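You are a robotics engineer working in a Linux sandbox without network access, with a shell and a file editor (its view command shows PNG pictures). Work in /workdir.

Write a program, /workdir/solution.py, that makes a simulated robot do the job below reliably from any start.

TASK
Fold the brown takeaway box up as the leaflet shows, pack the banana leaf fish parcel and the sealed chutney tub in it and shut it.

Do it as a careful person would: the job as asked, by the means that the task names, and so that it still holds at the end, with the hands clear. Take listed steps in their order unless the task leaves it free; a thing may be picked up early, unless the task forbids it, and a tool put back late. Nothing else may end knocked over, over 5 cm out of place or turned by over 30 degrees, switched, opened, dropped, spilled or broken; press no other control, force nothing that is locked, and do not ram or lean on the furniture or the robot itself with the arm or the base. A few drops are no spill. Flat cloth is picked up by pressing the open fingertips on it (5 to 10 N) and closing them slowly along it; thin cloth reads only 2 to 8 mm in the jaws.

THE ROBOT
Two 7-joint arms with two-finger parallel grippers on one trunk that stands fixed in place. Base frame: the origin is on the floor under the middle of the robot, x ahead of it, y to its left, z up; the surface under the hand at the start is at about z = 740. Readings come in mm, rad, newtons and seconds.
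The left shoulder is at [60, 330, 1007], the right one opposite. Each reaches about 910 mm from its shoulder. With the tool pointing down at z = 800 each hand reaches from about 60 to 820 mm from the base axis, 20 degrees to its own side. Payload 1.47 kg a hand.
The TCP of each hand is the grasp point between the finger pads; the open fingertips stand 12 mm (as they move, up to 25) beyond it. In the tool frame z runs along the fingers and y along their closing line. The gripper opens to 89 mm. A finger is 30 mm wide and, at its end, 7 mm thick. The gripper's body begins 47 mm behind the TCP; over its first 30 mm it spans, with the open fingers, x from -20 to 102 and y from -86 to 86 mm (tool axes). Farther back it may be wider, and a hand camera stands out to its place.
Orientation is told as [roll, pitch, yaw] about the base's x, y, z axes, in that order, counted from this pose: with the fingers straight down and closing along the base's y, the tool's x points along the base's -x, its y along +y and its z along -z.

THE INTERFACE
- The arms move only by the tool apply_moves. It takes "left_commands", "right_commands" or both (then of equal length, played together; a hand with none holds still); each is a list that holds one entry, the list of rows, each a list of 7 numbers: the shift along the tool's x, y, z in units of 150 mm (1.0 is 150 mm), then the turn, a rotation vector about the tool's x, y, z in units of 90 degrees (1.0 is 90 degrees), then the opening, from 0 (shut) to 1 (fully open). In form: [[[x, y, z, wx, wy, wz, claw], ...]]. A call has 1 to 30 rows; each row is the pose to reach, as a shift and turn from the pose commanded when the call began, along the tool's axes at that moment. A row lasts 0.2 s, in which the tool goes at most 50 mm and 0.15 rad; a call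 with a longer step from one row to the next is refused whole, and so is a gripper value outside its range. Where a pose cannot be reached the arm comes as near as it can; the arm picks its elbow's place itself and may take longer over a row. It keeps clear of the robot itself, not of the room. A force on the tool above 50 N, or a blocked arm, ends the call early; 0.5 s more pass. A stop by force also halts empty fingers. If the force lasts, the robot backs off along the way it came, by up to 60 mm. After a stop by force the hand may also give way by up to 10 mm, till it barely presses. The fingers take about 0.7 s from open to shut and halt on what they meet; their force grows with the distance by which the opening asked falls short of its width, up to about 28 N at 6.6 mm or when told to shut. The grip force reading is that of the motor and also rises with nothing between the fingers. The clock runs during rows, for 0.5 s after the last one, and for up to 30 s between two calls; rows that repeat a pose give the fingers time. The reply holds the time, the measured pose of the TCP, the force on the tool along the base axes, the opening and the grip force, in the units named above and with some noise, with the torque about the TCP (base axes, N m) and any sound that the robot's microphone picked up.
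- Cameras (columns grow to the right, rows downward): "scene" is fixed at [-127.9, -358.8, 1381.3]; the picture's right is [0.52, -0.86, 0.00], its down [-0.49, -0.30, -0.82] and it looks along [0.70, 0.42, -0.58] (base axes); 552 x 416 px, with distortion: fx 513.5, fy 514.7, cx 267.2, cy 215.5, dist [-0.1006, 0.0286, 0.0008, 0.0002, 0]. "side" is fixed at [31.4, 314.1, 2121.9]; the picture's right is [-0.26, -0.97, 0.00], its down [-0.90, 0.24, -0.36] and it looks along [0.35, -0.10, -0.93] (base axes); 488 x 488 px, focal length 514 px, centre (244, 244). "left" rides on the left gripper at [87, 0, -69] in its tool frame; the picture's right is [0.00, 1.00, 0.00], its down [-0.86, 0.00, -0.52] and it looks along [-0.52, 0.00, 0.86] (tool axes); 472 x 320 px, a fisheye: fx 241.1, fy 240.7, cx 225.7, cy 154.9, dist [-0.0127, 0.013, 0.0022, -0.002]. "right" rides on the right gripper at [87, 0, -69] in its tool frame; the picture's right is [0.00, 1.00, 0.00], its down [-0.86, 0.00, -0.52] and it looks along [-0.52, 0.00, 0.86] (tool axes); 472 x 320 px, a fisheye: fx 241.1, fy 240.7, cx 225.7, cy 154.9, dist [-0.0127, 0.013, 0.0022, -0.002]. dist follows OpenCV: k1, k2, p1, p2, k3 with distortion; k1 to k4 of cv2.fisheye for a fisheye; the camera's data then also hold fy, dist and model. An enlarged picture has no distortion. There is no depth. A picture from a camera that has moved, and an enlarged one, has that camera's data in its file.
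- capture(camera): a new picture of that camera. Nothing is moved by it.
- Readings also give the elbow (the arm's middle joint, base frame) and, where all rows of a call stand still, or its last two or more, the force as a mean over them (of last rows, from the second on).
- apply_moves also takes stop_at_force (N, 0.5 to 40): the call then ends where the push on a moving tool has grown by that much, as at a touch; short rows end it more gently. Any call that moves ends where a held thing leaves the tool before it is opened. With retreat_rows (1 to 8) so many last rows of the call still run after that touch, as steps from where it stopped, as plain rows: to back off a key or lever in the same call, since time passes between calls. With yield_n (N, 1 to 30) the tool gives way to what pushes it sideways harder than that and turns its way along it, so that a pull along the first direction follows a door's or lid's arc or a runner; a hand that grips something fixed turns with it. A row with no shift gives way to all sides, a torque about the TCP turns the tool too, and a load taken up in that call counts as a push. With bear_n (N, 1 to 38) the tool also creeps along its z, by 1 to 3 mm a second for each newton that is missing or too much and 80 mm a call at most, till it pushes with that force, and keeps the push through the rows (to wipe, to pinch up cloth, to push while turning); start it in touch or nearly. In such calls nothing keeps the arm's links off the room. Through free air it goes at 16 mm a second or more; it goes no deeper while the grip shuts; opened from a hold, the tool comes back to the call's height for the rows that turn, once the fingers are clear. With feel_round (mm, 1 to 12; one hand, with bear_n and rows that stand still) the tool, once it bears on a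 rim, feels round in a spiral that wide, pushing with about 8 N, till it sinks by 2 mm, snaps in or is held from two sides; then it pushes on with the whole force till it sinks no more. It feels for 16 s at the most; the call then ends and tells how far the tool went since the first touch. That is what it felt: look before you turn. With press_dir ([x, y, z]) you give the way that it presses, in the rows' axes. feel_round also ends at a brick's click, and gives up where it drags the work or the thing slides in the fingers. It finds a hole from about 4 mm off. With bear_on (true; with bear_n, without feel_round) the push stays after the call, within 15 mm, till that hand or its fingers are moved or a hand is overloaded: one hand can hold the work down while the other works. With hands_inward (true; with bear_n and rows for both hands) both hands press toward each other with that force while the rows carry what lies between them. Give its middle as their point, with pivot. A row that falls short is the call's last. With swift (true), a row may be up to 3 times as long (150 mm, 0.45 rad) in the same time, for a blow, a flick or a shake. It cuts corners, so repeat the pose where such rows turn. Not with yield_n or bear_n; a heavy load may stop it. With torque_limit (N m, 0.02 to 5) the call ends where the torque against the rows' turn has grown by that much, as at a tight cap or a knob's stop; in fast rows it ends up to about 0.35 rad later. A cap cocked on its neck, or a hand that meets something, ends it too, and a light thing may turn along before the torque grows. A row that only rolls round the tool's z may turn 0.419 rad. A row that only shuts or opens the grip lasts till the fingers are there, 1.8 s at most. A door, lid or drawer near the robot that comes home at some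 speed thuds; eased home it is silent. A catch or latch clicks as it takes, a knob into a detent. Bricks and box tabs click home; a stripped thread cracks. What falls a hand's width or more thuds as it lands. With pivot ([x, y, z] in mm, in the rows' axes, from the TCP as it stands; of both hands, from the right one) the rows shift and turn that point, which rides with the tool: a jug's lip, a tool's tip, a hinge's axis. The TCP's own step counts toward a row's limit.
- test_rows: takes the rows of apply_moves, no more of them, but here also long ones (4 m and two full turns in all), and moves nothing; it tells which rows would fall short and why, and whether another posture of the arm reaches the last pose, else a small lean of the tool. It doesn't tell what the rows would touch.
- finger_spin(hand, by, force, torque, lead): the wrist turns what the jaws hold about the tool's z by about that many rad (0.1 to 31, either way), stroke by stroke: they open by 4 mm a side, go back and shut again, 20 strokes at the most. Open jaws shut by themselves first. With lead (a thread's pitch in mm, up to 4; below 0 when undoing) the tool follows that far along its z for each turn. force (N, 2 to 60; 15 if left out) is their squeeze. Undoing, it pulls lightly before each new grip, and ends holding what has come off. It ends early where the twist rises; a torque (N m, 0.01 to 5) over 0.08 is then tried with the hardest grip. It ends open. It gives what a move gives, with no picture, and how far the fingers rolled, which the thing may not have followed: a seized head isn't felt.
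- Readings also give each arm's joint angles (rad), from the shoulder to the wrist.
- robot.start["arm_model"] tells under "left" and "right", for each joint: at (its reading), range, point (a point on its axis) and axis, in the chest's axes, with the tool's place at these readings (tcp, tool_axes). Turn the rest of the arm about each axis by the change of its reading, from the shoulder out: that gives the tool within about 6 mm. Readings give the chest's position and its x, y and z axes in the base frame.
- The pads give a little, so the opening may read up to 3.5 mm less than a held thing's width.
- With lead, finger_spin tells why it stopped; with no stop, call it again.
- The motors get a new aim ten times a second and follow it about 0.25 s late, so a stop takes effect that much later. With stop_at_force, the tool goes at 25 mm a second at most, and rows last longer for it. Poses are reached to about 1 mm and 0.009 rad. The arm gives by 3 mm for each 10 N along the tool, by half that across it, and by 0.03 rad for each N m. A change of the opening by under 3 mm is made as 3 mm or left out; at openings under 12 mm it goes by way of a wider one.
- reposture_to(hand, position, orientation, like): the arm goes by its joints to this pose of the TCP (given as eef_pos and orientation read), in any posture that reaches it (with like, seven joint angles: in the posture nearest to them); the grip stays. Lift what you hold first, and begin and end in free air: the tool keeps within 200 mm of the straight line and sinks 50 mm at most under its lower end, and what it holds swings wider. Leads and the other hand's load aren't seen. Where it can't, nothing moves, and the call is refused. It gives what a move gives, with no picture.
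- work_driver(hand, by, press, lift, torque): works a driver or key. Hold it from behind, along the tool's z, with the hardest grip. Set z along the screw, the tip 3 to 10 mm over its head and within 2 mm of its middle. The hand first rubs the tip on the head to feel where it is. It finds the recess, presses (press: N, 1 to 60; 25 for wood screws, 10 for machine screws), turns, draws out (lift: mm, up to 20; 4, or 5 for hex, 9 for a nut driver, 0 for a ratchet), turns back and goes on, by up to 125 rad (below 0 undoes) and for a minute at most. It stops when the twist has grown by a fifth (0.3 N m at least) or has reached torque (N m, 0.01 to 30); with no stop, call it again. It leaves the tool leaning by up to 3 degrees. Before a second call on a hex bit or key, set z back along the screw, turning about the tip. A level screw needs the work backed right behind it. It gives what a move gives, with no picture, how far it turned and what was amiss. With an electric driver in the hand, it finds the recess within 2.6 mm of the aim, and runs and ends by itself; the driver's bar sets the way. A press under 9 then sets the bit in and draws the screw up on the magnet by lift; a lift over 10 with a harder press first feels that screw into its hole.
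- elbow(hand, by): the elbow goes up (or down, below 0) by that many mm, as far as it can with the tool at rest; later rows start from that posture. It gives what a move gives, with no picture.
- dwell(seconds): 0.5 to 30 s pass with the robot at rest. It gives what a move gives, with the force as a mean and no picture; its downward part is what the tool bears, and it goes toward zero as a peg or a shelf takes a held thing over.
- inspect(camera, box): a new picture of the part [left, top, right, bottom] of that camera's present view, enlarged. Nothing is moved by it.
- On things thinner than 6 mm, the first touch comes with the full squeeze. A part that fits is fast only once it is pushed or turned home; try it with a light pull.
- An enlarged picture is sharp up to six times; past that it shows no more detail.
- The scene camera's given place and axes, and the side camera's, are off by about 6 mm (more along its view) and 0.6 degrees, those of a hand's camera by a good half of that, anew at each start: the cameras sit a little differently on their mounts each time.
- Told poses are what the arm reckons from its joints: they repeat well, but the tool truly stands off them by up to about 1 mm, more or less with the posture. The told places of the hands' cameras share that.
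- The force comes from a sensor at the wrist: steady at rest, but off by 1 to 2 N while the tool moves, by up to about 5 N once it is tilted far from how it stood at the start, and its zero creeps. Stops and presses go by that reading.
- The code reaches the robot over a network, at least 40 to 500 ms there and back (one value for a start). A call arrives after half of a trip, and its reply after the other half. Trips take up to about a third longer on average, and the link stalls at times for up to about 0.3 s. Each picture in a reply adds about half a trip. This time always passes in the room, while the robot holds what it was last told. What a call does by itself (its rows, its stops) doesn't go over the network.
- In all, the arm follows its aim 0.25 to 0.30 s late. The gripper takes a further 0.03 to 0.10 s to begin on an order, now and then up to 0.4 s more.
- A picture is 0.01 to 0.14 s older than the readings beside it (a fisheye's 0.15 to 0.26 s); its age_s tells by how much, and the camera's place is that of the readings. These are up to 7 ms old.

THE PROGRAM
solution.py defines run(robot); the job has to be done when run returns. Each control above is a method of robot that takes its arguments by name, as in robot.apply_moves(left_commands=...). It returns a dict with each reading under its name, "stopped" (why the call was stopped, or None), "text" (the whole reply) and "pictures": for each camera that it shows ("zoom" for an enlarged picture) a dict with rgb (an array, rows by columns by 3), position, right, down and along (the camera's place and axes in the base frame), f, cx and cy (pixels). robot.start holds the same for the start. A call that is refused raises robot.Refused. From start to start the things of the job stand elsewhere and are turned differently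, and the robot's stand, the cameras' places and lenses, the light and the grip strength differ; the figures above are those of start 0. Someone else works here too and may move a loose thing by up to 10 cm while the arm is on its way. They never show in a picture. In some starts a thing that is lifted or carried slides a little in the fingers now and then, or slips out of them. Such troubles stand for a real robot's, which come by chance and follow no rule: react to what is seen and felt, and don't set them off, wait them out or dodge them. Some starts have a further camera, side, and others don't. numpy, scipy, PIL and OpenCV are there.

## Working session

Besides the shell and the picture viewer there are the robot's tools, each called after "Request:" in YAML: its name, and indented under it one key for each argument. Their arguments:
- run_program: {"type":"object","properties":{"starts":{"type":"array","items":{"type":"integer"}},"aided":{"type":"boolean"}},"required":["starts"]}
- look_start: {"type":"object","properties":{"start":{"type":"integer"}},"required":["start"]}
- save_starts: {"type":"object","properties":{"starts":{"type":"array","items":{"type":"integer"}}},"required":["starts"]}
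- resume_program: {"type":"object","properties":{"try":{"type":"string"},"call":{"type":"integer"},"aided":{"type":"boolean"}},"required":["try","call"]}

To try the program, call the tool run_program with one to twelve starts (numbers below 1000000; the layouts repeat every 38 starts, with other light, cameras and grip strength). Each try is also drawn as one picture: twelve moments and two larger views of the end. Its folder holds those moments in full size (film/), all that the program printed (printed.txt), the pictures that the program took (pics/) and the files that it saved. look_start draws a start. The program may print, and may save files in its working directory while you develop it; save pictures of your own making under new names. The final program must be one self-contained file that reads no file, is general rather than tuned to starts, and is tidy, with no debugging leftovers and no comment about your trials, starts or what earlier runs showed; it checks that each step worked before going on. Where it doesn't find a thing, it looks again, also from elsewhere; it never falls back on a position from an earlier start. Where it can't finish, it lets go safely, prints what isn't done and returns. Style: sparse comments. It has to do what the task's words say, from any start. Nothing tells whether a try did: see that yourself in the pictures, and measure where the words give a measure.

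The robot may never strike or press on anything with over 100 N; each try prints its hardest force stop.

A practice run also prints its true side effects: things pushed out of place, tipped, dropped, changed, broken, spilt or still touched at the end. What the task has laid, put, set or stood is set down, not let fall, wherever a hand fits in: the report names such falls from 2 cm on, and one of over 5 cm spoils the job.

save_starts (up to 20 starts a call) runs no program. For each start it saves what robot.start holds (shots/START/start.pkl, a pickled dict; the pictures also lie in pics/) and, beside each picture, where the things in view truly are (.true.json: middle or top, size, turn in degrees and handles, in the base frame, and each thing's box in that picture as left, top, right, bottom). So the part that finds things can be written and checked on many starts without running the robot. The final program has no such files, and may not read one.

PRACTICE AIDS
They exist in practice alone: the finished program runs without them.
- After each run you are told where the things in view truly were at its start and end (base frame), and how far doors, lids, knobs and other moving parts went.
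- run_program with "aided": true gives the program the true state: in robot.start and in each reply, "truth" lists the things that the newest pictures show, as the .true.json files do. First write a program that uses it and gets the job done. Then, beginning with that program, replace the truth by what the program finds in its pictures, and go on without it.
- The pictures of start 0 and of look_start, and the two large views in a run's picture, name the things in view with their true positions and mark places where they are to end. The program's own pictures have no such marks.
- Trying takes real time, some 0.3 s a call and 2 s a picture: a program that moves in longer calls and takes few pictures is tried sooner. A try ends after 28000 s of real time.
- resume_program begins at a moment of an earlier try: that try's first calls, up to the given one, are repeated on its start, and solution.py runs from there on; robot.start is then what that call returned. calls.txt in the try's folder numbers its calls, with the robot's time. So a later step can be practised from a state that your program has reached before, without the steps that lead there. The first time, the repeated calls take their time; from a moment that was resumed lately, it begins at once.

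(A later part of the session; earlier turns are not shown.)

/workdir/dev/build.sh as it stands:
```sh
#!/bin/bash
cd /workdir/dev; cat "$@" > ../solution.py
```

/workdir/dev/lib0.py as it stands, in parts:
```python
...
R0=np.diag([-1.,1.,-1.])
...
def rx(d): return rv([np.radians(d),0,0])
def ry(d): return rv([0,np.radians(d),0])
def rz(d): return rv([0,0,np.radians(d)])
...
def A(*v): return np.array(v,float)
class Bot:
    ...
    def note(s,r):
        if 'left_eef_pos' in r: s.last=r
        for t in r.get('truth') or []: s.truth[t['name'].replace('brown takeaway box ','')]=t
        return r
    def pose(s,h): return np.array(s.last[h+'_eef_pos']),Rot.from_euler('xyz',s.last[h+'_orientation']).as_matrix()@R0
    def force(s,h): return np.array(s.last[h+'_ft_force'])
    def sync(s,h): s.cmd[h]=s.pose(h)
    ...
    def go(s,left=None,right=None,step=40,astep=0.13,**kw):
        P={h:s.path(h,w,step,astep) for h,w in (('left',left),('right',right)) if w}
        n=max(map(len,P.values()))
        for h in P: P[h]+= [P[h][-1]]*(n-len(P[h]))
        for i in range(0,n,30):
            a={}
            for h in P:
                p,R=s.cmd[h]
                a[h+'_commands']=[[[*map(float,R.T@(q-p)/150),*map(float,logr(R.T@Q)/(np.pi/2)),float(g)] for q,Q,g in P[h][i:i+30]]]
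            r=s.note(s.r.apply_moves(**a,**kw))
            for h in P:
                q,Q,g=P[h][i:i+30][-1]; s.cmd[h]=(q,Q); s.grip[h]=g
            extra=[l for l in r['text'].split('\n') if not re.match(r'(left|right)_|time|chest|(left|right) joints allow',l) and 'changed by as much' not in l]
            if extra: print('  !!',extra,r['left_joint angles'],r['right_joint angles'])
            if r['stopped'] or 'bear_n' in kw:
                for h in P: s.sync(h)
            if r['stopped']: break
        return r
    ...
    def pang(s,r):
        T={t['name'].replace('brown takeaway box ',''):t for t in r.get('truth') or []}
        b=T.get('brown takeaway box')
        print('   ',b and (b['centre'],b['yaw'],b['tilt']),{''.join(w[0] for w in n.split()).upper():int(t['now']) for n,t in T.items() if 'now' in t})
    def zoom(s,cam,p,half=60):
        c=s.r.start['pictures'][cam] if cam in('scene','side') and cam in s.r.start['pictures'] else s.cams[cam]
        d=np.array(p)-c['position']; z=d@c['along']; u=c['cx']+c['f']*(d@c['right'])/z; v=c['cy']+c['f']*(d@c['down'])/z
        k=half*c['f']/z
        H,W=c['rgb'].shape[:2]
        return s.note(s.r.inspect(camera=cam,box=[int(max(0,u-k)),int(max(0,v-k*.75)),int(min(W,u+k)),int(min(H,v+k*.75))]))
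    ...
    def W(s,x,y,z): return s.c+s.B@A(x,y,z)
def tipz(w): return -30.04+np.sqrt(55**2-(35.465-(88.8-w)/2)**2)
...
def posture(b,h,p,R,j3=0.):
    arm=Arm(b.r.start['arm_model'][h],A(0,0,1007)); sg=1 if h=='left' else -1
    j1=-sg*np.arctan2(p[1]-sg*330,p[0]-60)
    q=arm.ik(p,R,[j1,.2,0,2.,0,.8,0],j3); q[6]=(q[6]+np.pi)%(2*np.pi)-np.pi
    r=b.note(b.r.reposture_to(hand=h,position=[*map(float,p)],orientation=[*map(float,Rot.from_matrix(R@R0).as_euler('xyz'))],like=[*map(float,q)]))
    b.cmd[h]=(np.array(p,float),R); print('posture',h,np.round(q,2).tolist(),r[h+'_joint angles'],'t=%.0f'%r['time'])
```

Request:
run_program:
  starts: [26,28]
  aided: true

```text
start 26: the program ran to its end; ended at 86 s after 48 calls; force stops 0; side effects: fish box is still touched; picture: runs/010_start26/film.png
truly, at the start (base frame, mm): brown takeaway box middle [358.0, 113.0, 741.0], turned -91.0 degrees; banana leaf fish parcel middle [484.0, -251.0, 758.0], turned -147.0 degrees; brown takeaway box inside top [360.0, 113.0, 743.0], turned -91.0 degrees; sealed chutney tub middle [432.0, -171.0, 760.0], turned -147.0 degrees; yellow napkin middle [611.0, -510.0, 746.0], its own corners [[536.0, -508.0, 741.0], [434.0, -604.0, 742.0], [621.0, -448.0, 742.0], [805.0, -443.0, 749.0]], 54% lying open; small steel tray middle [465.0, -221.0, 746.0], turned -147.0 degrees; brown takeaway box back wall middle [470.0, 111.0, 741.0], turned to -0.0 degrees (shut 90.0, open 0.0); brown takeaway box right side middle [355.0, -11.0, 741.0], turned to 0.0 degrees (shut 90.0, open 0.0); brown takeaway box front wall middle [246.0, 116.0, 741.0], turned to -0.0 degrees (shut 90.0, open 0.0); brown takeaway box left side middle [361.0, 237.0, 741.0], turned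 to 0.0 degrees (shut 90.0, open 0.0); brown takeaway box right back ear middle [466.0, -13.0, 741.0], turned to 0.0 degrees (shut 90.0, open 0.0); brown takeaway box wall top middle [218.0, 116.0, 741.0], turned to -0.0 degrees (shut 90.0, open 0.0); brown takeaway box left back ear middle [472.0, 235.0, 741.0], turned to 0.0 degrees (shut 90.0, open 0.0); brown takeaway box right front ear middle [243.0, -8.0, 741.0], turned to -0.0 degrees (shut 90.0, open 0.0); brown takeaway box inner wall middle [190.0, 117.0, 741.0], turned to -0.0 degrees (shut 90.0, open 0.0); brown takeaway box left front ear middle [248.0, 240.0, 741.0], turned to -0.0 degrees (shut 90.0, open 0.0)
truly, at the end (base frame, mm): brown takeaway box middle [361.0, 114.0, 741.0], turned -92.0 degrees; banana leaf fish parcel middle [484.0, -251.0, 758.0], turned -147.0 degrees; brown takeaway box inside top [362.0, 114.0, 743.0], turned -92.0 degrees; sealed chutney tub middle [432.0, -171.0, 760.0], turned -147.0 degrees; brown takeaway box left side middle [364.0, 238.0, 742.0], turned to 0.1 degrees (shut 90.0, open 0.0); brown takeaway box right side middle [357.0, -10.0, 746.0], turned to 11.3 degrees (shut 90.0, open 0.0); brown takeaway box left back ear middle [475.0, 235.0, 742.0], turned to 0.1 degrees (shut 90.0, open 0.0); brown takeaway box left front ear middle [252.0, 241.0, 742.0], turned to 0.0 degrees (shut 90.0, open 0.0); brown takeaway box right front ear middle [245.0, -6.0, 746.0], turned to 0.0 degrees (shut 90.0, open 0.0); brown takeaway box right back ear middle [468.0, -12.0, 746.0], turned to 0.1 degrees (shut 90.0, open 0.0); brown takeaway box back wall middle [472.0, 111.0, 741.0], turned to 0.1 degrees (shut 90.0, open 0.0); brown takeaway box front wall middle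 [249.0, 117.0, 742.0], turned to 0.0 degrees (shut 90.0, open 0.0); brown takeaway box wall top middle [221.0, 118.0, 742.0], turned to -0.0 degrees (shut 90.0, open 0.0); brown takeaway box inner wall middle [193.0, 119.0, 742.0], turned to -0.0 degrees (shut 90.0, open 0.0); small steel tray middle [465.0, -221.0, 746.0], turned -147.0 degrees; brown takeaway box left lid wing middle [585.0, 222.0, 742.0], turned to 0.0 degrees (shut 90.0, open 0.0)
truly, parts that move: brown takeaway box back wall turns from 90 (shut) to 0 (open) degrees: -0 at the start, -0 to 0.1 on the way, 0.1 at the end; brown takeaway box right side turns from 90 (shut) to 0 (open) degrees: 0 at the start, 0 to 25.8 on the way, 11.3 at the end; brown takeaway box front wall turns from 90 (shut) to 0 (open) degrees: -0 at the start, -0 to -0 on the way, 0 at the end; brown takeaway box left side turns from 90 (shut) to 0 (open) degrees: 0 at the start, 0 to 0.1 on the way, 0.1 at the end; brown takeaway box right back ear turns from 90 (shut) to 0 (open) degrees: 0 at the start, 0 to 0.1 on the way, 0.1 at the end; brown takeaway box wall top turns from 90 (shut) to 0 (open) degrees: -0 at the start, -0 to -0 on the way, -0 at the end; brown takeaway box left back ear turns from 90 (shut) to 0 (open) degrees: 0 at the start, 0 to 0.1 on the way, 0.1 at the end; brown takeaway box right front ear turns from 90 (shut) to 0 (open) degrees: -0 at the start, -0 to -0 on the way, 0 at the end
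posture left [0.44, -0.3, 0.0, 2.68, -0.0, 0.76, -2.72] [0.459, -0.298, -0.019, 2.681, -0.003, 0.763, -2.712] t=2
posture right [0.76, -0.04, 0.0, 2.42, -0.0, 0.76, -2.36] [0.738, -0.038, 0.026, 2.421, 0.002, 0.761, -2.363] t=9
 t=14 | l [359.2 187.9 766.4] F[-10.1   6.   30.5] w0.0 | r [354.2 -47.2 820.4] F[0.  0.2 0.2] w0.0 
side0 z0 0.5 [19.5 -1.   8.9] [147.4   0.1   0.3]
   up [18.3  1.2 -0.7] [144.4   0.3  13.9]
    16.1/-0.7@144.5,14.6 15.0/-0.3@144.4,14.7 13.1/-1.0@144.4,14.7 11.3/-1.6@144.4,14.7 9.4/-2.0@144.4,14.9 7.1/-1.5@144.0,15.6 7.2/-1.4@144.0,15.7
side2 z0 1.7 [17.3 -1.   7.2] [146.5   0.2   0.8]
   up [16.9  1.9  0.9] [143.6   0.2  15.4]
    14.9/0.5@143.5,15.6 12.8/0.0@143.4,15.8 11.2/-0.4@143.0,16.6 10.1/0.1@143.0,16.6 8.4/-0.4@143.0,16.7 6.7/-1.4@143.1,16.6 4.8/-2.0@143.1,16.6 3.4/-1.8@143.4,17.3
side-3 z0 0.4 [19.1 -2.5  9.1] [146.5   0.3   0.2]
   up [15.7  1.3  2. ] [142.3   0.5  14.8]
    14.0/2.2@142.2,15.1 12.1/1.5@142.1,15.1 12.2/1.4@142.1,15.1 10.4/0.9@142.2,15.1 8.2/-0.6@142.3,15.1 6.4/-1.6@142.3,15.1 4.7/-2.1@142.4,15.1 3.3/-2.0@142.8,15.5 3.0/-1.9@143.2,16.4 2.7/-1.6@143.6,16.4
[0.726, 0.147, 0.031, 2.461, -0.077, 0.571, -0.73]

start 28: the program ran to its end; ended at 75 s after 51 calls; force stops 0; side effects: fish box is still touched; picture: runs/010_start28/film.png
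truly, at the start (base frame, mm): brown takeaway box middle [394.0, 131.0, 741.0], turned -92.0 degrees; banana leaf fish parcel middle [328.0, -192.0, 758.0], turned 137.0 degrees; brown takeaway box inside top [396.0, 131.0, 743.0], turned -92.0 degrees; sealed chutney tub middle [393.0, -122.0, 760.0], turned 137.0 degrees; small steel tray middle [352.0, -166.0, 746.0], turned 137.0 degrees; brown takeaway box back wall middle [506.0, 127.0, 741.0], turned to -0.0 degrees (shut 90.0, open 0.0); brown takeaway box right back ear middle [501.0, 4.0, 741.0], turned to 0.0 degrees (shut 90.0, open 0.0); brown takeaway box right side middle [390.0, 7.0, 741.0], turned to 0.0 degrees (shut 90.0, open 0.0); brown takeaway box left side middle [398.0, 255.0, 741.0], turned to 0.0 degrees (shut 90.0, open 0.0); brown takeaway box left back ear middle [509.0, 251.0, 741.0], turned to 0.0 degrees (shut 90.0, open 0.0); brown takeaway box front wall middle [282.0, 135.0, 741.0], turned to -0.0 degrees (shut 90.0, open 0.0); brown takeaway box left front ear middle [286.0, 259.0, 741.0], turned to -0.0 degrees (shut 90.0, open 0.0); brown takeaway box lid middle [612.0, 124.0, 741.0], turned to 0.0 degrees (shut 90.0, open 0.0); brown takeaway box wall top middle [254.0, 136.0, 741.0], turned to -0.0 degrees (shut 90.0, open 0.0); brown takeaway box right front ear middle [277.0, 11.0, 741.0], turned to -0.0 degrees (shut 90.0, open 0.0); brown takeaway box right lid wing middle [612.0, 10.0, 741.0], turned to 0.0 degrees (shut 90.0, open 0.0)
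truly, at the end (base frame, mm): brown takeaway box middle [399.0, 134.0, 741.0], turned -92.0 degrees; banana leaf fish parcel middle [328.0, -192.0, 758.0], turned 137.0 degrees; brown takeaway box inside top [400.0, 134.0, 743.0], turned -92.0 degrees; sealed chutney tub middle [393.0, -122.0, 760.0], turned 137.0 degrees; brown takeaway box left side middle [403.0, 259.0, 742.0], turned to 0.5 degrees (shut 90.0, open 0.0); brown takeaway box right side middle [394.0, 11.0, 747.0], turned to 12.2 degrees (shut 90.0, open 0.0); brown takeaway box right front ear middle [282.0, 15.0, 747.0], turned to -0.0 degrees (shut 90.0, open 0.0); brown takeaway box left back ear middle [514.0, 255.0, 742.0], turned to 0.1 degrees (shut 90.0, open 0.0); brown takeaway box left front ear middle [291.0, 262.0, 742.0], turned to 0.0 degrees (shut 90.0, open 0.0); brown takeaway box right back ear middle [506.0, 7.0, 747.0], turned to 0.0 degrees (shut 90.0, open 0.0); brown takeaway box back wall middle [510.0, 131.0, 741.0], turned to 0.1 degrees (shut 90.0, open 0.0); brown takeaway box front wall middle [287.0, 138.0, 742.0], turned to 0.0 degrees (shut 90.0, open 0.0); small steel tray middle [352.0, -166.0, 746.0], turned 137.0 degrees; brown takeaway box wall top middle [259.0, 139.0, 742.0], turned to -0.0 degrees (shut 90.0, open 0.0); brown takeaway box inner wall middle [231.0, 140.0, 742.0], turned to -0.0 degrees (shut 90.0, open 0.0); brown takeaway box left lid wing middle [624.0, 241.0, 742.0], turned to 0.1 degrees (shut 90.0, open 0.0)
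truly, parts that move: brown takeaway box back wall turns from 90 (shut) to 0 (open) degrees: -0 at the start, -0 to 0.1 on the way, 0.1 at the end; brown takeaway box right back ear turns from 90 (shut) to 0 (open) degrees: 0 at the start, 0 to 0.1 on the way, 0 at the end; brown takeaway box right side turns from 90 (shut) to 0 (open) degrees: 0 at the start, 0 to 29.7 on the way, 12.2 at the end; brown takeaway box left side turns from 90 (shut) to 0 (open) degrees: 0 at the start, 0 to 0.5 on the way, 0.5 at the end; brown takeaway box left back ear turns from 90 (shut) to 0 (open) degrees: 0 at the start, 0 to 0.1 on the way, 0.1 at the end; brown takeaway box front wall turns from 90 (shut) to 0 (open) degrees: -0 at the start, -0 to -0 on the way, 0 at the end; brown takeaway box left front ear turns from 90 (shut) to 0 (open) degrees: -0 at the start, -0 to -0 on the way, 0 at the end; brown takeaway box lid turns from 90 (shut) to 0 (open) degrees: 0 at the start, 0 to 0 on the way, 0 at the end
posture left [0.35, -0.2, 0.0, 2.59, 0.0, 0.75, -2.82] [0.368, -0.199, -0.016, 2.592, -0.003, 0.752, -2.817] t=2
posture right [0.74, 0.07, 0.0, 2.29, 0.0, 0.78, -2.36] [0.693, 0.072, 0.051, 2.29, -0.01, 0.78, -2.36] t=3
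 t=8 | l [397.1 205.8 767.2] F[-11.1   4.8  28.9] w0.0 | r [388.  -29.1 820.4] F[-0.4  0.2 -0.1] w0.0 
pad z0 0.3 [17.9 -1.7  6.3] [146.8   0.3  -0. ]
   up [15.9  0.8 -0.1] [143.7   0.7  14.3]
    15.1/-0.2@143.5,15.0 13.6/0.2@143.6,15.1 13.2/0.0@143.6,15.1 11.2/-0.7@143.8,15.4 9.0/-1.3@144.0,15.8 9.2/-1.2@144.0,15.8 7.4/-1.0@144.2,15.8 6.3/-1.1@144.5,15.7
out0 z0 -0.1 [20.2 -4.2 10.1] [148.9  -0.   -0.5]
   up [16.4 -0.4  2.1] [144.6   0.5  14.6]
    14.8/1.6@144.5,14.8 12.9/1.0@144.3,15.2 12.7/0.9@144.3,15.3 10.9/0.9@144.3,15.3 8.8/0.2@144.3,15.3 6.3/-1.0@144.2,15.3 6.4/-1.2@144.2,15.3 3.7/-2.0@144.2,15.5 2.1/-3.1@144.4,15.7 1.9/-3.3@144.4,16.0 0.8/-3.3@144.5,16.9
out5 z0 0.6 [27.7 -3.1 11.8] [152.2   1.8   0.2]
   up [22.7 -0.5  7.5] [145.2   2.   17.2]
    20.5/7.8@144.9,17.9 20.4/7.7@144.8,17.9 18.4/6.7@144.8,17.9 15.6/5.2@145.0,17.7 14.6/4.4@145.2,17.3 12.0/2.4@145.2,17.4 9.5/1.1@145.1,17.5 8.5/1.1@145.2,17.5 6.8/0.4@145.2,17.7 5.9/-0.3@145.3,17.7
[0.576, 0.22, 0.14, 2.396, 0.07, 0.473, -2.456]
```

```bash
cd /workdir; ls -l --time-style=full-iso runs/01*/printed.txt runs/01*/solution.py
```

```text
-rw-r--r-- 1 agent agent 1177 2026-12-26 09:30:44.677496932 +0000 runs/010_start26/printed.txt
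-rw-r--r-- 1 agent agent 6816 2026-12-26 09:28:02.508595740 +0000 runs/010_start26/solution.py
-rw-r--r-- 1 agent agent 1238 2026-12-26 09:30:22.609496126 +0000 runs/010_start28/printed.txt
-rw-r--r-- 1 agent agent 6816 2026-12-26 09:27:59.762076523 +0000 runs/010_start28/solution.py
```

```bash
cd /workdir/dev
cat > ops0.py <<'E'
T=24.2
def sd(a): return np.sin(np.radians(a))
def cd(a): return np.cos(np.radians(a))
class Job(Bot):
    def locate(s):
        r=s.note(s.r.capture(camera='side')); s.pang(r)
        T_=s.truth; b=T_['brown takeaway box']; yaw=b['yaw']
        for n,k in (('lid',0),('back wall',0),('front wall',180)):
            if n in T_: 
                a=T_[n]['axis']; y=np.degrees(np.arctan2(a[1],a[0]))+k; yaw=yaw+((y-yaw+180)%360-180); break
        s.c=A(b['centre'][0],b['centre'][1],740); s.yaw=yaw; s.B=rz(yaw); s.holder=None
    def Rt(s,st,lx=0,ly=0): return s.B@ry(lx)@rx(-ly)@rz(90+st)@R0
    def tip(s,x,y,z,st,w=0,lx=0,ly=0):
        R=s.Rt(st,lx,ly); return (s.W(x,y,z)-R[:,2]*tipz(w),R,w/88.8)
    def at(s,h):
        p,R=s.pose(h); return s.B.T@(p+R[:,2]*tipz(s.last[h+'_width'])-s.c)-s.shift()
    def shift(s):
        if not s.holder: return np.zeros(3)
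        d=s.B.T@(s.pose(s.holder[0])[0]-s.holder[1]); d[2]=0; return d
    def F(s,h): return s.B.T@s.force(h)
    def stalk(s,h):
        x=s.B.T@s.cmd[h][1][:,0]; a=np.degrees(np.arctan2(x[0],-x[1]))
        return (a+45)%360-45 if h=='left' else (a-45)%360-315
    def over(s,h,x,y,st,z=90,w=0):
        p=s.cmd[h][0]; a=s.stalk(h); q=s.tip(x,y,z,st,w)[0]; p=A(p[0],p[1],max(p[2],q[2])); n=int(abs(st-a)//60)+1
        return [(p,)]+[(p+(q-p)*i/n,s.Rt(a+(st-a)*i/n),w/88.8) for i in range(1,n+1)]
    def hold(s,h,x,y,st,f=28,w=0):
        s.go(**{h:[s.tip(x,y,4,st,w)]*2}); p=s.pose(h)[0]
        s.go(**{h:[(None,)]*7},bear_n=f,bear_on=True)
        d=s.pose(h)[0]-p; d[2]=0; s.c=s.c+d; s.holder=(h,s.pose(h)[0]); print('hold',h,d,s.F(h))
    def unhold(s):
        h=s.holder[0]; s.c=s.c+s.B@s.shift(); s.holder=None; s.sync(h)
        return [(s.cmd[h][0]+A(0,0,5),),(s.cmd[h][0]+A(0,0,90),)]
    def rep(s,h,tag): print('  ',tag,'t=%.0f'%s.last['time'],s.at(h),'F',s.F(h),'shift',s.shift()[:2])
    def pic(s,cam='scene',p=(0,0,30),half=190): s.pang(s.zoom(cam,s.W(*p),half))
def side(b,h,sg,st,probe=False):
    def P(th,d):
        if th<=90: u=50*cd(th)+1.45*sd(th); z=1.45+50*sd(th)-1.45*cd(th)-np.interp(th,[0,15,90],[0,0,7])
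        else: u=43*cd(th)+1.45*sd(th); z=1.45+43*sd(th)-1.45*cd(th)
        return b.tip(sg*(99+u+6-d),0,z,st)
    b.go(**{h:[b.tip(sg*160,0,6,st)]})
    b.go(**{h:[b.tip(sg*160,0,0.5,st),P(0,10),P(0,10)]},step=4); b.rep(h,0)
    pre=lambda th:np.interp(th,[0,20,50],[10,10,4])
    b.go(**{h:[P(t,pre(t)) for t in range(4,61,4)]+[P(60,4)]*2}); b.rep(h,60)
    b.go(**{h:[P(t,4) for t in range(66,91,6)]+[P(90,4)]*2}); b.rep(h,90)
    b.go(**{h:[P(t,4) for t in range(95,111,5)]+[P(110,4)]*2}); b.rep(h,110)
    if probe:
        b.pic()
        for k in range(3): b.note(b.r.dwell(seconds=3)); b.rep(h,'dwell')
    b.go(**{h:[P(110,-10),b.tip(sg*125,0,45,st),b.tip(sg*125,0,90,st)]})
def ear(b,h,sx,sy,st,end=112):
    def P(ph,d=1.5,z=18,r=42):
        n=A(cd(ph),sd(ph)); e=A(-sd(ph),cd(ph))
        c=e*r+n*(1.45-d)+A(8*np.clip(n[0]*4,-1,1),16*np.clip(n[1]*4,-1,1))
        return b.tip(sx*(99+c[0]),sy*(83.2+c[1]),z,st)
    b.go(**{h:[P(0,-14,90),P(0,-14)]})
    b.go(**{h:[P(t) for t in list(range(0,end,10))+[end]*3]}); b.rep(h,'ear')
    b.go(**{h:[P(85),P(80,z=90)]})
E
cat > e6.py <<'E'
def run(robot):
    b=Job(robot); b.locate(); W=b.W
    posture(b,'left',W(-150,0,160),b.Rt(180)); posture(b,'right',W(160,0,160),b.Rt(-180))
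    b.go(left=b.over('left',-60,0,180,40),right=b.over('right',160,0,-180,40))
    b.hold('left',-60,0,180)
    side(b,'right',1,-180,True)
    b.go(left=b.unhold()); b.locate()
    b.go(left=b.over('left',-160,0,180),right=b.over('right',55,0,-180))
    b.hold('right',55,0,-180)
    side(b,'left',-1,180); b.pic()
    ear(b,'left',-1,-1,180); ear(b,'left',-1,1,180)
    b.go(right=b.unhold()); b.locate()
    b.go(left=b.over('left',-55,0,180),right=b.over('right',130,-60,-180))
    b.hold('left',-55,0,180,20)
    ear(b,'right',1,-1,-180); ear(b,'right',1,1,-180)
    b.go(left=b.unhold()); b.pic(); b.locate()
E
./build.sh lib0.py ops0.py e6.py
```

```text
(no output)
```

Request:
run_program:
  starts: [28]
  aided: true

```text
start 28: the program ran to its end; ended at 98 s after 48 calls; force stops 2, the hardest at 50 N; side effects: none; picture: runs/011_start28/film.png
truly, at the start (base frame, mm): brown takeaway box middle [394.0, 131.0, 741.0], turned -92.0 degrees; banana leaf fish parcel middle [328.0, -192.0, 758.0], turned 137.0 degrees; brown takeaway box inside top [396.0, 131.0, 743.0], turned -92.0 degrees; sealed chutney tub middle [393.0, -122.0, 760.0], turned 137.0 degrees; small steel tray middle [352.0, -166.0, 746.0], turned 137.0 degrees; brown takeaway box back wall middle [506.0, 127.0, 741.0], turned to -0.0 degrees (shut 90.0, open 0.0); brown takeaway box right back ear middle [501.0, 4.0, 741.0], turned to 0.0 degrees (shut 90.0, open 0.0); brown takeaway box right side middle [390.0, 7.0, 741.0], turned to 0.0 degrees (shut 90.0, open 0.0); brown takeaway box left side middle [398.0, 255.0, 741.0], turned to 0.0 degrees (shut 90.0, open 0.0); brown takeaway box left back ear middle [509.0, 251.0, 741.0], turned to 0.0 degrees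 (shut 90.0, open 0.0); brown takeaway box front wall middle [282.0, 135.0, 741.0], turned to -0.0 degrees (shut 90.0, open 0.0); brown takeaway box left front ear middle [286.0, 259.0, 741.0], turned to -0.0 degrees (shut 90.0, open 0.0); brown takeaway box lid middle [612.0, 124.0, 741.0], turned to 0.0 degrees (shut 90.0, open 0.0); brown takeaway box wall top middle [254.0, 136.0, 741.0], turned to -0.0 degrees (shut 90.0, open 0.0); brown takeaway box right front ear middle [277.0, 11.0, 741.0], turned to -0.0 degrees (shut 90.0, open 0.0); brown takeaway box right lid wing middle [612.0, 10.0, 741.0], turned to 0.0 degrees (shut 90.0, open 0.0)
truly, at the end (base frame, mm): brown takeaway box middle [392.0, 93.0, 741.0], turned -97.0 degrees; banana leaf fish parcel middle [327.0, -193.0, 758.0], turned 137.0 degrees; brown takeaway box inside top [394.0, 93.0, 743.0], turned -97.0 degrees; sealed chutney tub middle [393.0, -123.0, 760.0], turned 137.0 degrees; brown takeaway box left side middle [408.0, 210.0, 758.0], turned to 40.7 degrees (shut 90.0, open 0.0); brown takeaway box right back ear middle [487.0, -44.0, 742.0], turned to 0.1 degrees (shut 90.0, open 0.0); brown takeaway box back wall middle [503.0, 78.0, 742.0], turned to 0.0 degrees (shut 90.0, open 0.0); brown takeaway box left front ear middle [296.0, 225.0, 757.0], turned to -1.3 degrees (shut 90.0, open 0.0); brown takeaway box left back ear middle [518.0, 196.0, 757.0], turned to -1.5 degrees (shut 90.0, open 0.0); brown takeaway box front wall middle [282.0, 107.0, 742.0], turned to 0.1 degrees (shut 90.0, open 0.0); brown takeaway box right side middle [377.0, -30.0, 742.0], turned to 0.1 degrees (shut 90.0, open 0.0); brown takeaway box right lid wing middle [598.0, -49.0, 742.0], turned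 to 0.0 degrees (shut 90.0, open 0.0); brown takeaway box lid middle [609.0, 65.0, 742.0], turned to -0.0 degrees (shut 90.0, open 0.0); brown takeaway box wall top middle [253.0, 111.0, 742.0], turned to 0.0 degrees (shut 90.0, open 0.0); brown takeaway box inner wall middle [226.0, 114.0, 742.0], turned to 0.0 degrees (shut 90.0, open 0.0); brown takeaway box right front ear middle [265.0, -16.0, 742.0], turned to 0.3 degrees (shut 90.0, open 0.0)
truly, parts that move: brown takeaway box back wall turns from 90 (shut) to 0 (open) degrees: -0 at the start, -0 to 0.2 on the way, 0 at the end; brown takeaway box right back ear turns from 90 (shut) to 0 (open) degrees: 0 at the start, 0 to 0.1 on the way, 0.1 at the end; brown takeaway box right side turns from 90 (shut) to 0 (open) degrees: 0 at the start, 0 to 0.1 on the way, 0.1 at the end; brown takeaway box left side turns from 90 (shut) to 0 (open) degrees: 0 at the start, 0 to 109.5 on the way, 40.7 at the end; brown takeaway box left back ear turns from 90 (shut) to 0 (open) degrees: 0 at the start, -1.5 to 0.1 on the way, -1.5 at the end; brown takeaway box front wall turns from 90 (shut) to 0 (open) degrees: -0 at the start, -0 to 0.4 on the way, 0.1 at the end; brown takeaway box left front ear turns from 90 (shut) to 0 (open) degrees: -0 at the start, -1.5 to -0 on the way, -1.3 at the end; brown takeaway box lid turns from 90 (shut) to 0 (open) degrees: 0 at the start, -0.2 to 0 on the way, -0 at the end
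 2.005, 0.033, 0.642, 0.887]
   ear t=72 [-52.3  81.4  18.5] F [ 0.1  0.1 -0.1] shift [-0.3  2. ]
  !! ['stops so far: 2, the hardest at 50 N'] [0.236, 0.134, 0.066, 2.229, -0.016, 0.775, 0.281] [0.922, 0.492, -0.042, 2.005, 0.033, 0.642, 0.887]
  !! ['stops so far: 2, the hardest at 50 N'] [0.236, 0.134, 0.066, 2.227, -0.016, 0.777, 0.281] [0.922, 0.319, -0.044, 1.963, 0.019, 0.855, 0.897]
    ([392.0, 93.0, 741.0], -97.0, 0) {'LBE': -1, 'LS': 40, 'BW': 0, 'RS': 0, 'FW': 0, 'LLW': 0, 'WT': 0, 'RBE': 0, 'RFE': 0, 'L': 0, 'LFE': -1, 'IW': 0}
  !! ['stops so far: 2, the hardest at 50 N'] [0.33, -0.112, 0.164, 2.52, 0.021, 0.726, 0.347] [0.915, -0.073, -0.045, 2.478, -0.005, 0.733, 0.998]
  !! ['stops so far: 2, the hardest at 50 N'] [0.326, 0.134, 0.161, 2.562, -0.058, 0.447, 0.407] [0.915, -0.07, -0.045, 2.473, -0.005, 0.738, 0.998]
  !! ['stops so far: 2, the hardest at 50 N'] [0.326, 0.14, 0.161, 2.562, -0.059, 0.442, 0.407] [0.915, -0.068, -0.045, 2.473, -0.005, 0.738, 0.998]
hold left [ 0.  -0.1  0. ] [-2.  -6.5 19.2]
  !! ['stops so far: 2, the hardest at 50 N'] [0.326, 0.14, 0.161, 2.56, -0.059, 0.442, 0.407] [0.965, 0.052, 0.063, 2.604, -0.009, 0.487, 1.164]
  !! ['stops so far: 2, the hardest at 50 N'] [0.326, 0.14, 0.161, 2.56, -0.059, 0.442, 0.407] [0.942, 0.262, 0.061, 2.311, -0.031, 0.571, 1.157]
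   ear t=86 [ 52.5 -84.3  18.7] F [-0.3 -0.1  0.3] shift [0.1 0.3]
  !! ['stops so far: 2, the hardest at 50 N'] [0.326, 0.141, 0.161, 2.56, -0.061, 0.442, 0.407] [0.953, 0.049, 0.089, 2.337, -0.007, 0.757, 1.176]
  !! ['stops so far: 2, the hardest at 50 N'] [0.326, 0.141, 0.161, 2.559, -0.059, 0.442, 0.407] [0.703, 0.456, -0.134, 2.012, 0.094, 0.681, 0.637]
  !! ['stops so far: 2, the hardest at 50 N'] [0.326, 0.141, 0.161, 2.559, -0.061, 0.442, 0.407] [0.82, 0.506, -0.103, 1.929, 0.077, 0.712, 0.799]
   ear t=94 [51.2 82.3 18.1] F [-0.2  0.4  0.1] shift [0.3 1.1]
  !! ['stops so far: 2, the hardest at 50 N'] [0.325, 0.141, 0.161, 2.559, -0.059, 0.44, 0.405] [0.785, 0.4, -0.117, 1.859, 0.059, 0.888, 0.768]
  !! ['stops so far: 2, the hardest at 50 N'] [0.319, -0.094, 0.175, 2.524, 0.021, 0.707, 0.347] [0.785, 0.398, -0.117, 1.857, 0.059, 0.89, 0.768]
    ([392.0, 93.0, 741.0], -97.0, 0) {'LS': 40, 'RBE': 0, 'BW': 0, 'LFE': -1, 'LBE': -1, 'FW': 0, 'RS': 0, 'RLW': 0, 'L': 0, 'WT': 0, 'IW': 0, 'RFE': 0}
    ([392.0, 93.0, 741.0], -97.0, 0) {'LS': 40, 'RBE': 0, 'BW': 0, 'LFE': -1, 'LBE': -1, 'FW': 0, 'RS': 0, 'RLW': 0, 'L': 0, 'WT': 0, 'IW': 0, 'RFE': 0}
```

```bash
cd /workdir; grep -v "\['stops so far" runs/011_start28/printed.txt | cut -c1-330 | head -32; sed -i "s/|(left|right) joints allow'/|(left|right) joints allow|stops so far'/" dev/lib0.py
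```

```text
    ([394.0, 131.0, 741.0], -92.0, 0) {'BW': 0, 'RBE': 0, 'RS': 0, 'LS': 0, 'LBE': 0, 'FW': 0, 'LFE': 0, 'L': 0, 'WT': 0, 'RFE': 0, 'RLW': 0}
posture left [0.14, -0.34, 0.0, 2.59, 0.0, 0.9, 0.11] [0.161, -0.346, -0.016, 2.592, -0.007, 0.894, 0.122] t=4
posture right [0.74, 0.01, 0.0, 2.24, -0.0, 0.9, 0.77] [0.852, 0.007, -0.11, 2.238, -0.002, 0.899, 0.77] t=9
hold left [ 0.4 -0.4  0. ] [ -4.3 -10.7  28.6]
   0 t=17 [146.    0.5   2.5] F [2.9 0.1 6. ] shift [-0.   0.3]
   60 t=21 [127.4  -1.1  40.4] F [-0.1 -0.  -0.2] shift [0.1 0.7]
   90 t=23 [102.7  -1.4  44.3] F [-0.   0.2 -0.1] shift [0.1 0.9]
   110 t=25 [87.7 -1.6 43. ] F [-0.1 -0.   0.1] shift [0.2 1. ]
    ([395.0, 131.0, 741.0], -92.0, 0) {'LS': 0, 'RS': 0, 'FW': 0, 'BW': 0, 'LBE': 0, 'LFE': 0, 'RBE': 0, 'RFE': 0, 'WT': 0, 'IW': 0, 'L': 0}
   dwell t=29 [87.7 -1.7 43. ] F [ 0.2  0.1 -0.2] shift [0.3 1.2]
   dwell t=32 [87.5 -1.8 43. ] F [-0.   0.3  0. ] shift [0.5 1.3]
   dwell t=36 [87.5 -2.  43. ] F [-0.   0.1  0. ] shift [0.5 1.5]
    ([395.0, 131.0, 741.0], -92.0, 0) {'RS': 0, 'LS': 0, 'RBE': 0, 'RFE': 0, 'FW': 0, 'LFE': 0, 'BW': 0, 'LBE': 0, 'WT': 0, 'IW': 0, 'RLW': 0}
hold right [1.2 1.7 0. ] [ 9.9 -6.4 28. ]
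   0 t=49 [-153.8    0.7    0.3] F [-21.3  -6.1  29.4] shift [-0.3  0.3]
   60 t=53 [-137.1   -0.3   34.4] F [-22.4  -3.8  15.9] shift [0.4 0.5]
   90 t=55 [-101.7    0.6   45.4] F [-2.7 -8.  27.6] shift [0.5 0.5]
   110 t=57 [-88.7   0.2  41.5] F [-1.2 -1.   3.8] shift [-0.3  1. ]
    ([397.0, 130.0, 741.0], -92.0, 0) {'RS': 0, 'LS': 56, 'BW': 0, 'FW': 0, 'RBE': 0, 'RFE': 0, 'LFE': 0, 'LBE': 0, 'WT': 0, 'IW': 0, 'L': 0, 'RLW': 0}
   ear t=65 [-52.2 -85.8  18.1] F [ 0.  -0.2 -0.2] shift [-0.3  2. ]
   ear t=72 [-52.3  81.4  18.5] F [ 0.1  0.1 -0.1] shift [-0.3  2. ]
    ([392.0, 93.0, 741.0], -97.0, 0) {'LBE': -1, 'LS': 40, 'BW': 0, 'RS': 0, 'FW': 0, 'LLW': 0, 'WT': 0, 'RBE': 0, 'RFE': 0, 'L': 0, 'LFE': -1, 'IW': 0}
hold left [ 0.  -0.1  0. ] [-2.  -6.5 19.2]
   ear t=86 [ 52.5 -84.3  18.7] F [-0.3 -0.1  0.3] shift [0.1 0.3]
   ear t=94 [51.2 82.3 18.1] F [-0.2  0.4  0.1] shift [0.3 1.1]
    ([392.0, 93.0, 741.0], -97.0, 0) {'LS': 40, 'RBE': 0, 'BW': 0, 'LFE': -1, 'LBE': -1, 'FW': 0, 'RS': 0, 'RLW': 0, 'L': 0, 'WT': 0, 'IW': 0, 'RFE': 0}
    ([392.0, 93.0, 741.0], -97.0, 0) {'LS': 40, 'RBE': 0, 'BW': 0, 'LFE': -1, 'LBE': -1, 'FW': 0, 'RS': 0, 'RLW': 0, 'L': 0, 'WT': 0, 'IW': 0, 'RFE': 0}
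```

```bash
cd /workdir/dev && cat > e7.py <<'E'
def run(robot):
    b=Job(robot); b.locate(); W=b.W; h='right'; st=-270; sg=1
    posture(b,'left',W(-60,0,160),b.Rt(180)); posture(b,'right',W(172,0,160),b.Rt(st))
    b.go(left=b.over('left',-60,0,180,40),right=[b.tip(170,0,5,st)])
    b.hold('left',-60,0,180,25)
    b.go(right=[b.tip(170,0,-5,st)],stop_at_force=2); z0=b.at(h)[2]; print('z0',z0)
    def P(th,d):
        if th<=90: u=50*cd(th)+1.45*sd(th); z=1.45+50*sd(th)-1.45*cd(th)-np.interp(th,[0,15,90],[0,0,9])
        else: r=41; u=r*cd(th)+1.45*sd(th); z=1.45+r*sd(th)-1.45*cd(th)
        return b.tip(sg*(99+u+16-d),0,z+z0,st)
    b.go(right=[P(0,9),P(0,9)],step=4); b.rep(h,0)
    pre=lambda th:np.interp(th,[0,20,50,90],[9,9,4,2])
    def to(a,c):
        b.go(right=[P(t,pre(t)) for t in np.linspace(a,c,int(abs(c-a)/5)+2)[1:]]+[P(c,pre(c))]*2); b.rep(h,c)
    def look(): b.pic(p=(100,0,20),half=90)
    to(0,20); to(20,40); to(40,60); to(60,90); look(); to(90,75); to(75,60); to(60,45); to(45,30);look()
    to(30,60); to(60,90); to(90,120); look(); to(120,100); to(100,80); to(80,55); look()
    to(55,90); to(90,120); to(120,150); look(); b.note(b.r.dwell(seconds=10)); b.rep(h,'dwell'); to(150,120); to(120,90); to(90,65); look()
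    b.note(b.r.dwell(seconds=5)); look()
    to(65,120); to(120,172); look(); to(172,120); to(120,80); look()
E
./build.sh lib0.py ops0.py e7.py
```

```text
(no output)
```

Request:
run_program:
  starts: [28]
  aided: true

```text
start 28: the program ran to its end; ended at 96 s after 43 calls; force stops 0; side effects: fish box is still touched; picture: runs/012_start28/film.png
truly, at the start (base frame, mm): brown takeaway box middle [394.0, 131.0, 741.0], turned -92.0 degrees; banana leaf fish parcel middle [328.0, -192.0, 758.0], turned 137.0 degrees; brown takeaway box inside top [396.0, 131.0, 743.0], turned -92.0 degrees; sealed chutney tub middle [393.0, -122.0, 760.0], turned 137.0 degrees; small steel tray middle [352.0, -166.0, 746.0], turned 137.0 degrees; brown takeaway box back wall middle [506.0, 127.0, 741.0], turned to -0.0 degrees (shut 90.0, open 0.0); brown takeaway box right back ear middle [501.0, 4.0, 741.0], turned to 0.0 degrees (shut 90.0, open 0.0); brown takeaway box right side middle [390.0, 7.0, 741.0], turned to 0.0 degrees (shut 90.0, open 0.0); brown takeaway box left side middle [398.0, 255.0, 741.0], turned to 0.0 degrees (shut 90.0, open 0.0); brown takeaway box left back ear middle [509.0, 251.0, 741.0], turned to 0.0 degrees (shut 90.0, open 0.0); brown takeaway box front wall middle [282.0, 135.0, 741.0], turned to -0.0 degrees (shut 90.0, open 0.0); brown takeaway box left front ear middle [286.0, 259.0, 741.0], turned to -0.0 degrees (shut 90.0, open 0.0); brown takeaway box lid middle [612.0, 124.0, 741.0], turned to 0.0 degrees (shut 90.0, open 0.0); brown takeaway box wall top middle [254.0, 136.0, 741.0], turned to -0.0 degrees (shut 90.0, open 0.0); brown takeaway box right front ear middle [277.0, 11.0, 741.0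], turned to -0.0 degrees (shut 90.0, open 0.0); brown takeaway box right lid wing middle [612.0, 10.0, 741.0], turned to 0.0 degrees (shut 90.0, open 0.0)
truly, at the end (base frame, mm): brown takeaway box middle [397.0, 131.0, 741.0], turned -92.0 degrees; banana leaf fish parcel middle [328.0, -192.0, 758.0], turned 137.0 degrees; brown takeaway box inside top [399.0, 131.0, 743.0], turned -92.0 degrees; sealed chutney tub middle [393.0, -122.0, 760.0], turned 137.0 degrees; brown takeaway box right side middle [394.0, 33.0, 767.0], turned to 91.8 degrees (shut 90.0, open 0.0); brown takeaway box left side middle [401.0, 255.0, 742.0], turned to 0.1 degrees (shut 90.0, open 0.0); brown takeaway box right front ear middle [288.0, 18.0, 767.0], turned to -39.1 degrees (shut 90.0, open 0.0); brown takeaway box right back ear middle [498.0, 12.0, 767.0], turned to -39.1 degrees (shut 90.0, open 0.0); brown takeaway box back wall middle [509.0, 128.0, 741.0], turned to 0.1 degrees (shut 90.0, open 0.0); brown takeaway box front wall middle [285.0, 135.0, 742.0], turned to 0.0 degrees (shut 90.0, open 0.0); brown takeaway box left back ear middle [512.0, 252.0, 742.0], turned to 0.1 degrees (shut 90.0, open 0.0); brown takeaway box left front ear middle [289.0, 259.0, 742.0], turned to 0.0 degrees (shut 90.0, open 0.0); brown takeaway box wall top middle [257.0, 136.0, 742.0], turned to -0.0 degrees (shut 90.0, open 0.0); brown takeaway box inner wall middle [229.0, 137.0, 742.0], turned to -0.0 degrees (shut 90.0, open 0.0); small steel tray middle [352.0, -166.0, 746.0], turned 137.0 degrees; brown takeaway box lid middle [615.0, 124.0, 742.0], turned to -0.1 degrees (shut 90.0, open 0.0)
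truly, parts that move: brown takeaway box back wall turns from 90 (shut) to 0 (open) degrees: -0 at the start, -0 to 0.1 on the way, 0.1 at the end; brown takeaway box right back ear turns from 90 (shut) to 0 (open) degrees: 0 at the start, -78.6 to 0 on the way, -39.1 at the end; brown takeaway box right side turns from 90 (shut) to 0 (open) degrees: 0 at the start, 0 to 161.2 on the way, 91.8 at the end; brown takeaway box left side turns from 90 (shut) to 0 (open) degrees: 0 at the start, 0 to 0.1 on the way, 0.1 at the end; brown takeaway box left back ear turns from 90 (shut) to 0 (open) degrees: 0 at the start, 0 to 0.1 on the way, 0.1 at the end; brown takeaway box front wall turns from 90 (shut) to 0 (open) degrees: -0 at the start, -0 to -0 on the way, 0 at the end; brown takeaway box left front ear turns from 90 (shut) to 0 (open) degrees: -0 at the start, -0 to -0 on the way, 0 at the end; brown takeaway box lid turns from 90 (shut) to 0 (open) degrees: 0 at the start, -0.1 to 0 on the way, -0.1 at the end
  43.4] F [ 7.7 -3.  11.2] shift [-0.8  1.1]
   45 t=33 [150.7  -0.4  35. ] F [ 8.8 -2.1  8.8] shift [-0.8  1.2]
   30 t=35 [158.1  -0.4  24.5] F [11.8 -1.   7.6] shift [-0.8  1.3]
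    ([396.0, 132.0, 741.0], -92.0, 0) {'RS': 29, 'LS': 0, 'RBE': 0, 'RFE': 0, 'FW': 0, 'BW': 0, 'LBE': 0, 'LFE': 0, 'WT': 0, 'IW': 0, 'L': 0}
   60 t=38 [141.2  -0.1  42.7] F [ 8.2 -2.3 10.6] shift [-0.8  1.3]
   90 t=41 [111.9  -0.   50.6] F [ 2.  -3.  14.7] shift [-0.8  1.4]
   120 t=43 [89.6  0.  44.2] F [-1.9 -1.1  9.6] shift [-0.8  1.5]
    ([396.0, 132.0, 741.0], -92.0, 0) {'RS': 120, 'LS': 0, 'RBE': 0, 'RFE': 0, 'FW': 0, 'BW': 0, 'LBE': 0, 'LFE': 0, 'WT': 0, 'IW': 0, 'L': 0}
   100 t=46 [103.3   0.   49.3] F [-1.1 -1.2 11.5] shift [-0.7  1.6]
   80 t=48 [120.5  -0.   50. ] F [ 2.8 -2.9 13.7] shift [-0.7  1.6]
   55 t=50 [143.5  -0.2  41.2] F [ 7.6 -2.3 11.6] shift [-0.7  1.7]
    ([396.0, 132.0, 741.0], -92.0, 0) {'RS': 55, 'LS': 0, 'RBE': 0, 'RFE': 0, 'FW': 0, 'BW': 0, 'LBE': 0, 'LFE': 0, 'WT': 0, 'IW': 0, 'L': 0}
   90 t=53 [111.3   0.3  50.5] F [ 1.  -1.2 12.8] shift [-0.7  1.7]
   120 t=55 [89.9 -0.1 44. ] F [-2.1  0.1  9.4] shift [-0.8  1.9]
   150 t=58 [74.6 -0.  31.4] F [ 0.1 -0.6 11.9] shift [-0.7  2. ]
    ([396.0, 132.0, 741.0], -92.0, 0) {'RS': 143, 'LS': 0, 'RBE': -20, 'RFE': -20, 'FW': 0, 'BW': 0, 'LBE': 0, 'LFE': 0, 'WT': 0, 'IW': 0, 'L': 0, 'LLW': 0}
   dwell t=69 [74.1 -0.2 30.1] F [-1.  -0.1 10. ] shift [-0.5  2.2]
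   120 t=71 [94.3 -1.9 37.1] F [ 2.1 -0.2  0.5] shift [-0.4  2.2]
   90 t=74 [114.8  -2.4  41.8] F [ 0.8 -0.1 -0.1] shift [-0.4  2.3]
   65 t=76 [134.7  -2.1  40.1] F [-0.   0.3  0.2] shift [-0.3  2.4]
    ([397.0, 131.0, 741.0], -92.0, 0) {'RS': 86, 'LS': 0, 'RBE': -11, 'RFE': -11, 'BW': 0, 'FW': 0, 'LBE': 0, 'LFE': 0, 'WT': 0, 'IW': 0, 'L': 0}
    ([397.0, 131.0, 741.0], -92.0, 0) {'RS': 86, 'LS': 0, 'RBE': -11, 'RFE': -11, 'BW': 0, 'FW': 0, 'LBE': 0, 'LFE': 0, 'WT': 0, 'IW': 0, 'L': 0}
   120 t=86 [93.9 -2.2 37.1] F [ 1.3 -0.9  0.8] shift [-0.1  2.6]
   172 t=89 [75.4 -1.9 15.3] F [14.  -6.1 18.2] shift [-0.2  2.7]
    ([397.0, 131.0, 741.0], -92.0, 0) {'RS': 161, 'LS': 0, 'RFE': -78, 'RBE': -78, 'BW': 0, 'FW': 0, 'LBE': 0, 'LFE': 0, 'WT': 0, 'IW': 0, 'L': 0, 'RLW': 0}
   120 t=93 [94.2 -2.4 37.3] F [0.7 0.1 1.2] shift [-0.2  2.8]
   80 t=96 [122.9  -2.4  42.3] F [-0.2  0.2  0. ] shift [-0.2  2.8]
    ([397.0, 131.0, 741.0], -92.0, 0) {'RS': 91, 'LS': 0, 'RFE': -39, 'RBE': -39, 'BW': 0, 'FW': 0, 'LBE': 0, 'LFE': 0, 'WT': 0, 'IW': 0, 'L': 0}
```

```bash
cd /workdir; sed -E "s/\(\[.*('RS': [-0-9]+).*/\1/" $(ls -d runs/* | tail -1)/printed.txt | cut -c1-200
```

```text
    'RS': 0
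posture left [0.39, -0.27, 0.0, 2.52, 0.0, 0.89, 0.36] [0.36, -0.269, 0.031, 2.525, 0.012, 0.883, 0.356] t=4
posture right [0.72, -0.02, 0.0, 2.27, -0.0, 0.89, 2.32] [0.726, -0.021, -0.005, 2.267, 0.003, 0.897, 2.314] t=11
hold left [ 1.4 -0.2  0. ] [-2.5 -8.7 24.9]
z0 -0.12913926772307605
   0 t=19 [164.7  -0.7  -0.1] F [14.8 -2.3  6.4] shift [-0.5  0.6]
   20 t=21 [163.1  -0.8  11.9] F [12.6  1.6 -2.2] shift [-0.6  0.7]
   40 t=23 [156.6  -0.8  27.4] F [12.7 -0.4  1.9] shift [-0.7  0.9]
   60 t=25 [143.9  -0.6  41.2] F [12.4 -3.7 10.3] shift [-0.8  1. ]
   90 t=27 [112.   -0.3  50.5] F [ 2.6 -4.1 14.7] shift [-0.8  1. ]
    'RS': 93
   75 t=30 [126.6  -0.2  48.9] F [ 4.8 -3.  13.1] shift [-0.8  1.1]
   60 t=31 [140.   -0.2  43.4] F [ 7.7 -3.  11.2] shift [-0.8  1.1]
   45 t=33 [150.7  -0.4  35. ] F [ 8.8 -2.1  8.8] shift [-0.8  1.2]
   30 t=35 [158.1  -0.4  24.5] F [11.8 -1.   7.6] shift [-0.8  1.3]
    'RS': 29
   60 t=38 [141.2  -0.1  42.7] F [ 8.2 -2.3 10.6] shift [-0.8  1.3]
   90 t=41 [111.9  -0.   50.6] F [ 2.  -3.  14.7] shift [-0.8  1.4]
   120 t=43 [89.6  0.  44.2] F [-1.9 -1.1  9.6] shift [-0.8  1.5]
    'RS': 120
   100 t=46 [103.3   0.   49.3] F [-1.1 -1.2 11.5] shift [-0.7  1.6]
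   80 t=48 [120.5  -0.   50. ] F [ 2.8 -2.9 13.7] shift [-0.7  1.6]
   55 t=50 [143.5  -0.2  41.2] F [ 7.6 -2.3 11.6] shift [-0.7  1.7]
    'RS': 55
   90 t=53 [111.3   0.3  50.5] F [ 1.  -1.2 12.8] shift [-0.7  1.7]
   120 t=55 [89.9 -0.1 44. ] F [-2.1  0.1  9.4] shift [-0.8  1.9]
   150 t=58 [74.6 -0.  31.4] F [ 0.1 -0.6 11.9] shift [-0.7  2. ]
    'RS': 143
   dwell t=69 [74.1 -0.2 30.1] F [-1.  -0.1 10. ] shift [-0.5  2.2]
   120 t=71 [94.3 -1.9 37.1] F [ 2.1 -0.2  0.5] shift [-0.4  2.2]
   90 t=74 [114.8  -2.4  41.8] F [ 0.8 -0.1 -0.1] shift [-0.4  2.3]
   65 t=76 [134.7  -2.1  40.1] F [-0.   0.3  0.2] shift [-0.3  2.4]
    'RS': 86
    'RS': 86
   120 t=86 [93.9 -2.2 37.1] F [ 1.3 -0.9  0.8] shift [-0.1  2.6]
   172 t=89 [75.4 -1.9 15.3] F [14.  -6.1 18.2] shift [-0.2  2.7]
    'RS': 161
   120 t=93 [94.2 -2.4 37.3] F [0.7 0.1 1.2] shift [-0.2  2.8]
   80 t=96 [122.9  -2.4  42.3] F [-0.2  0.2  0. ] shift [-0.2  2.8]
    'RS': 91
```

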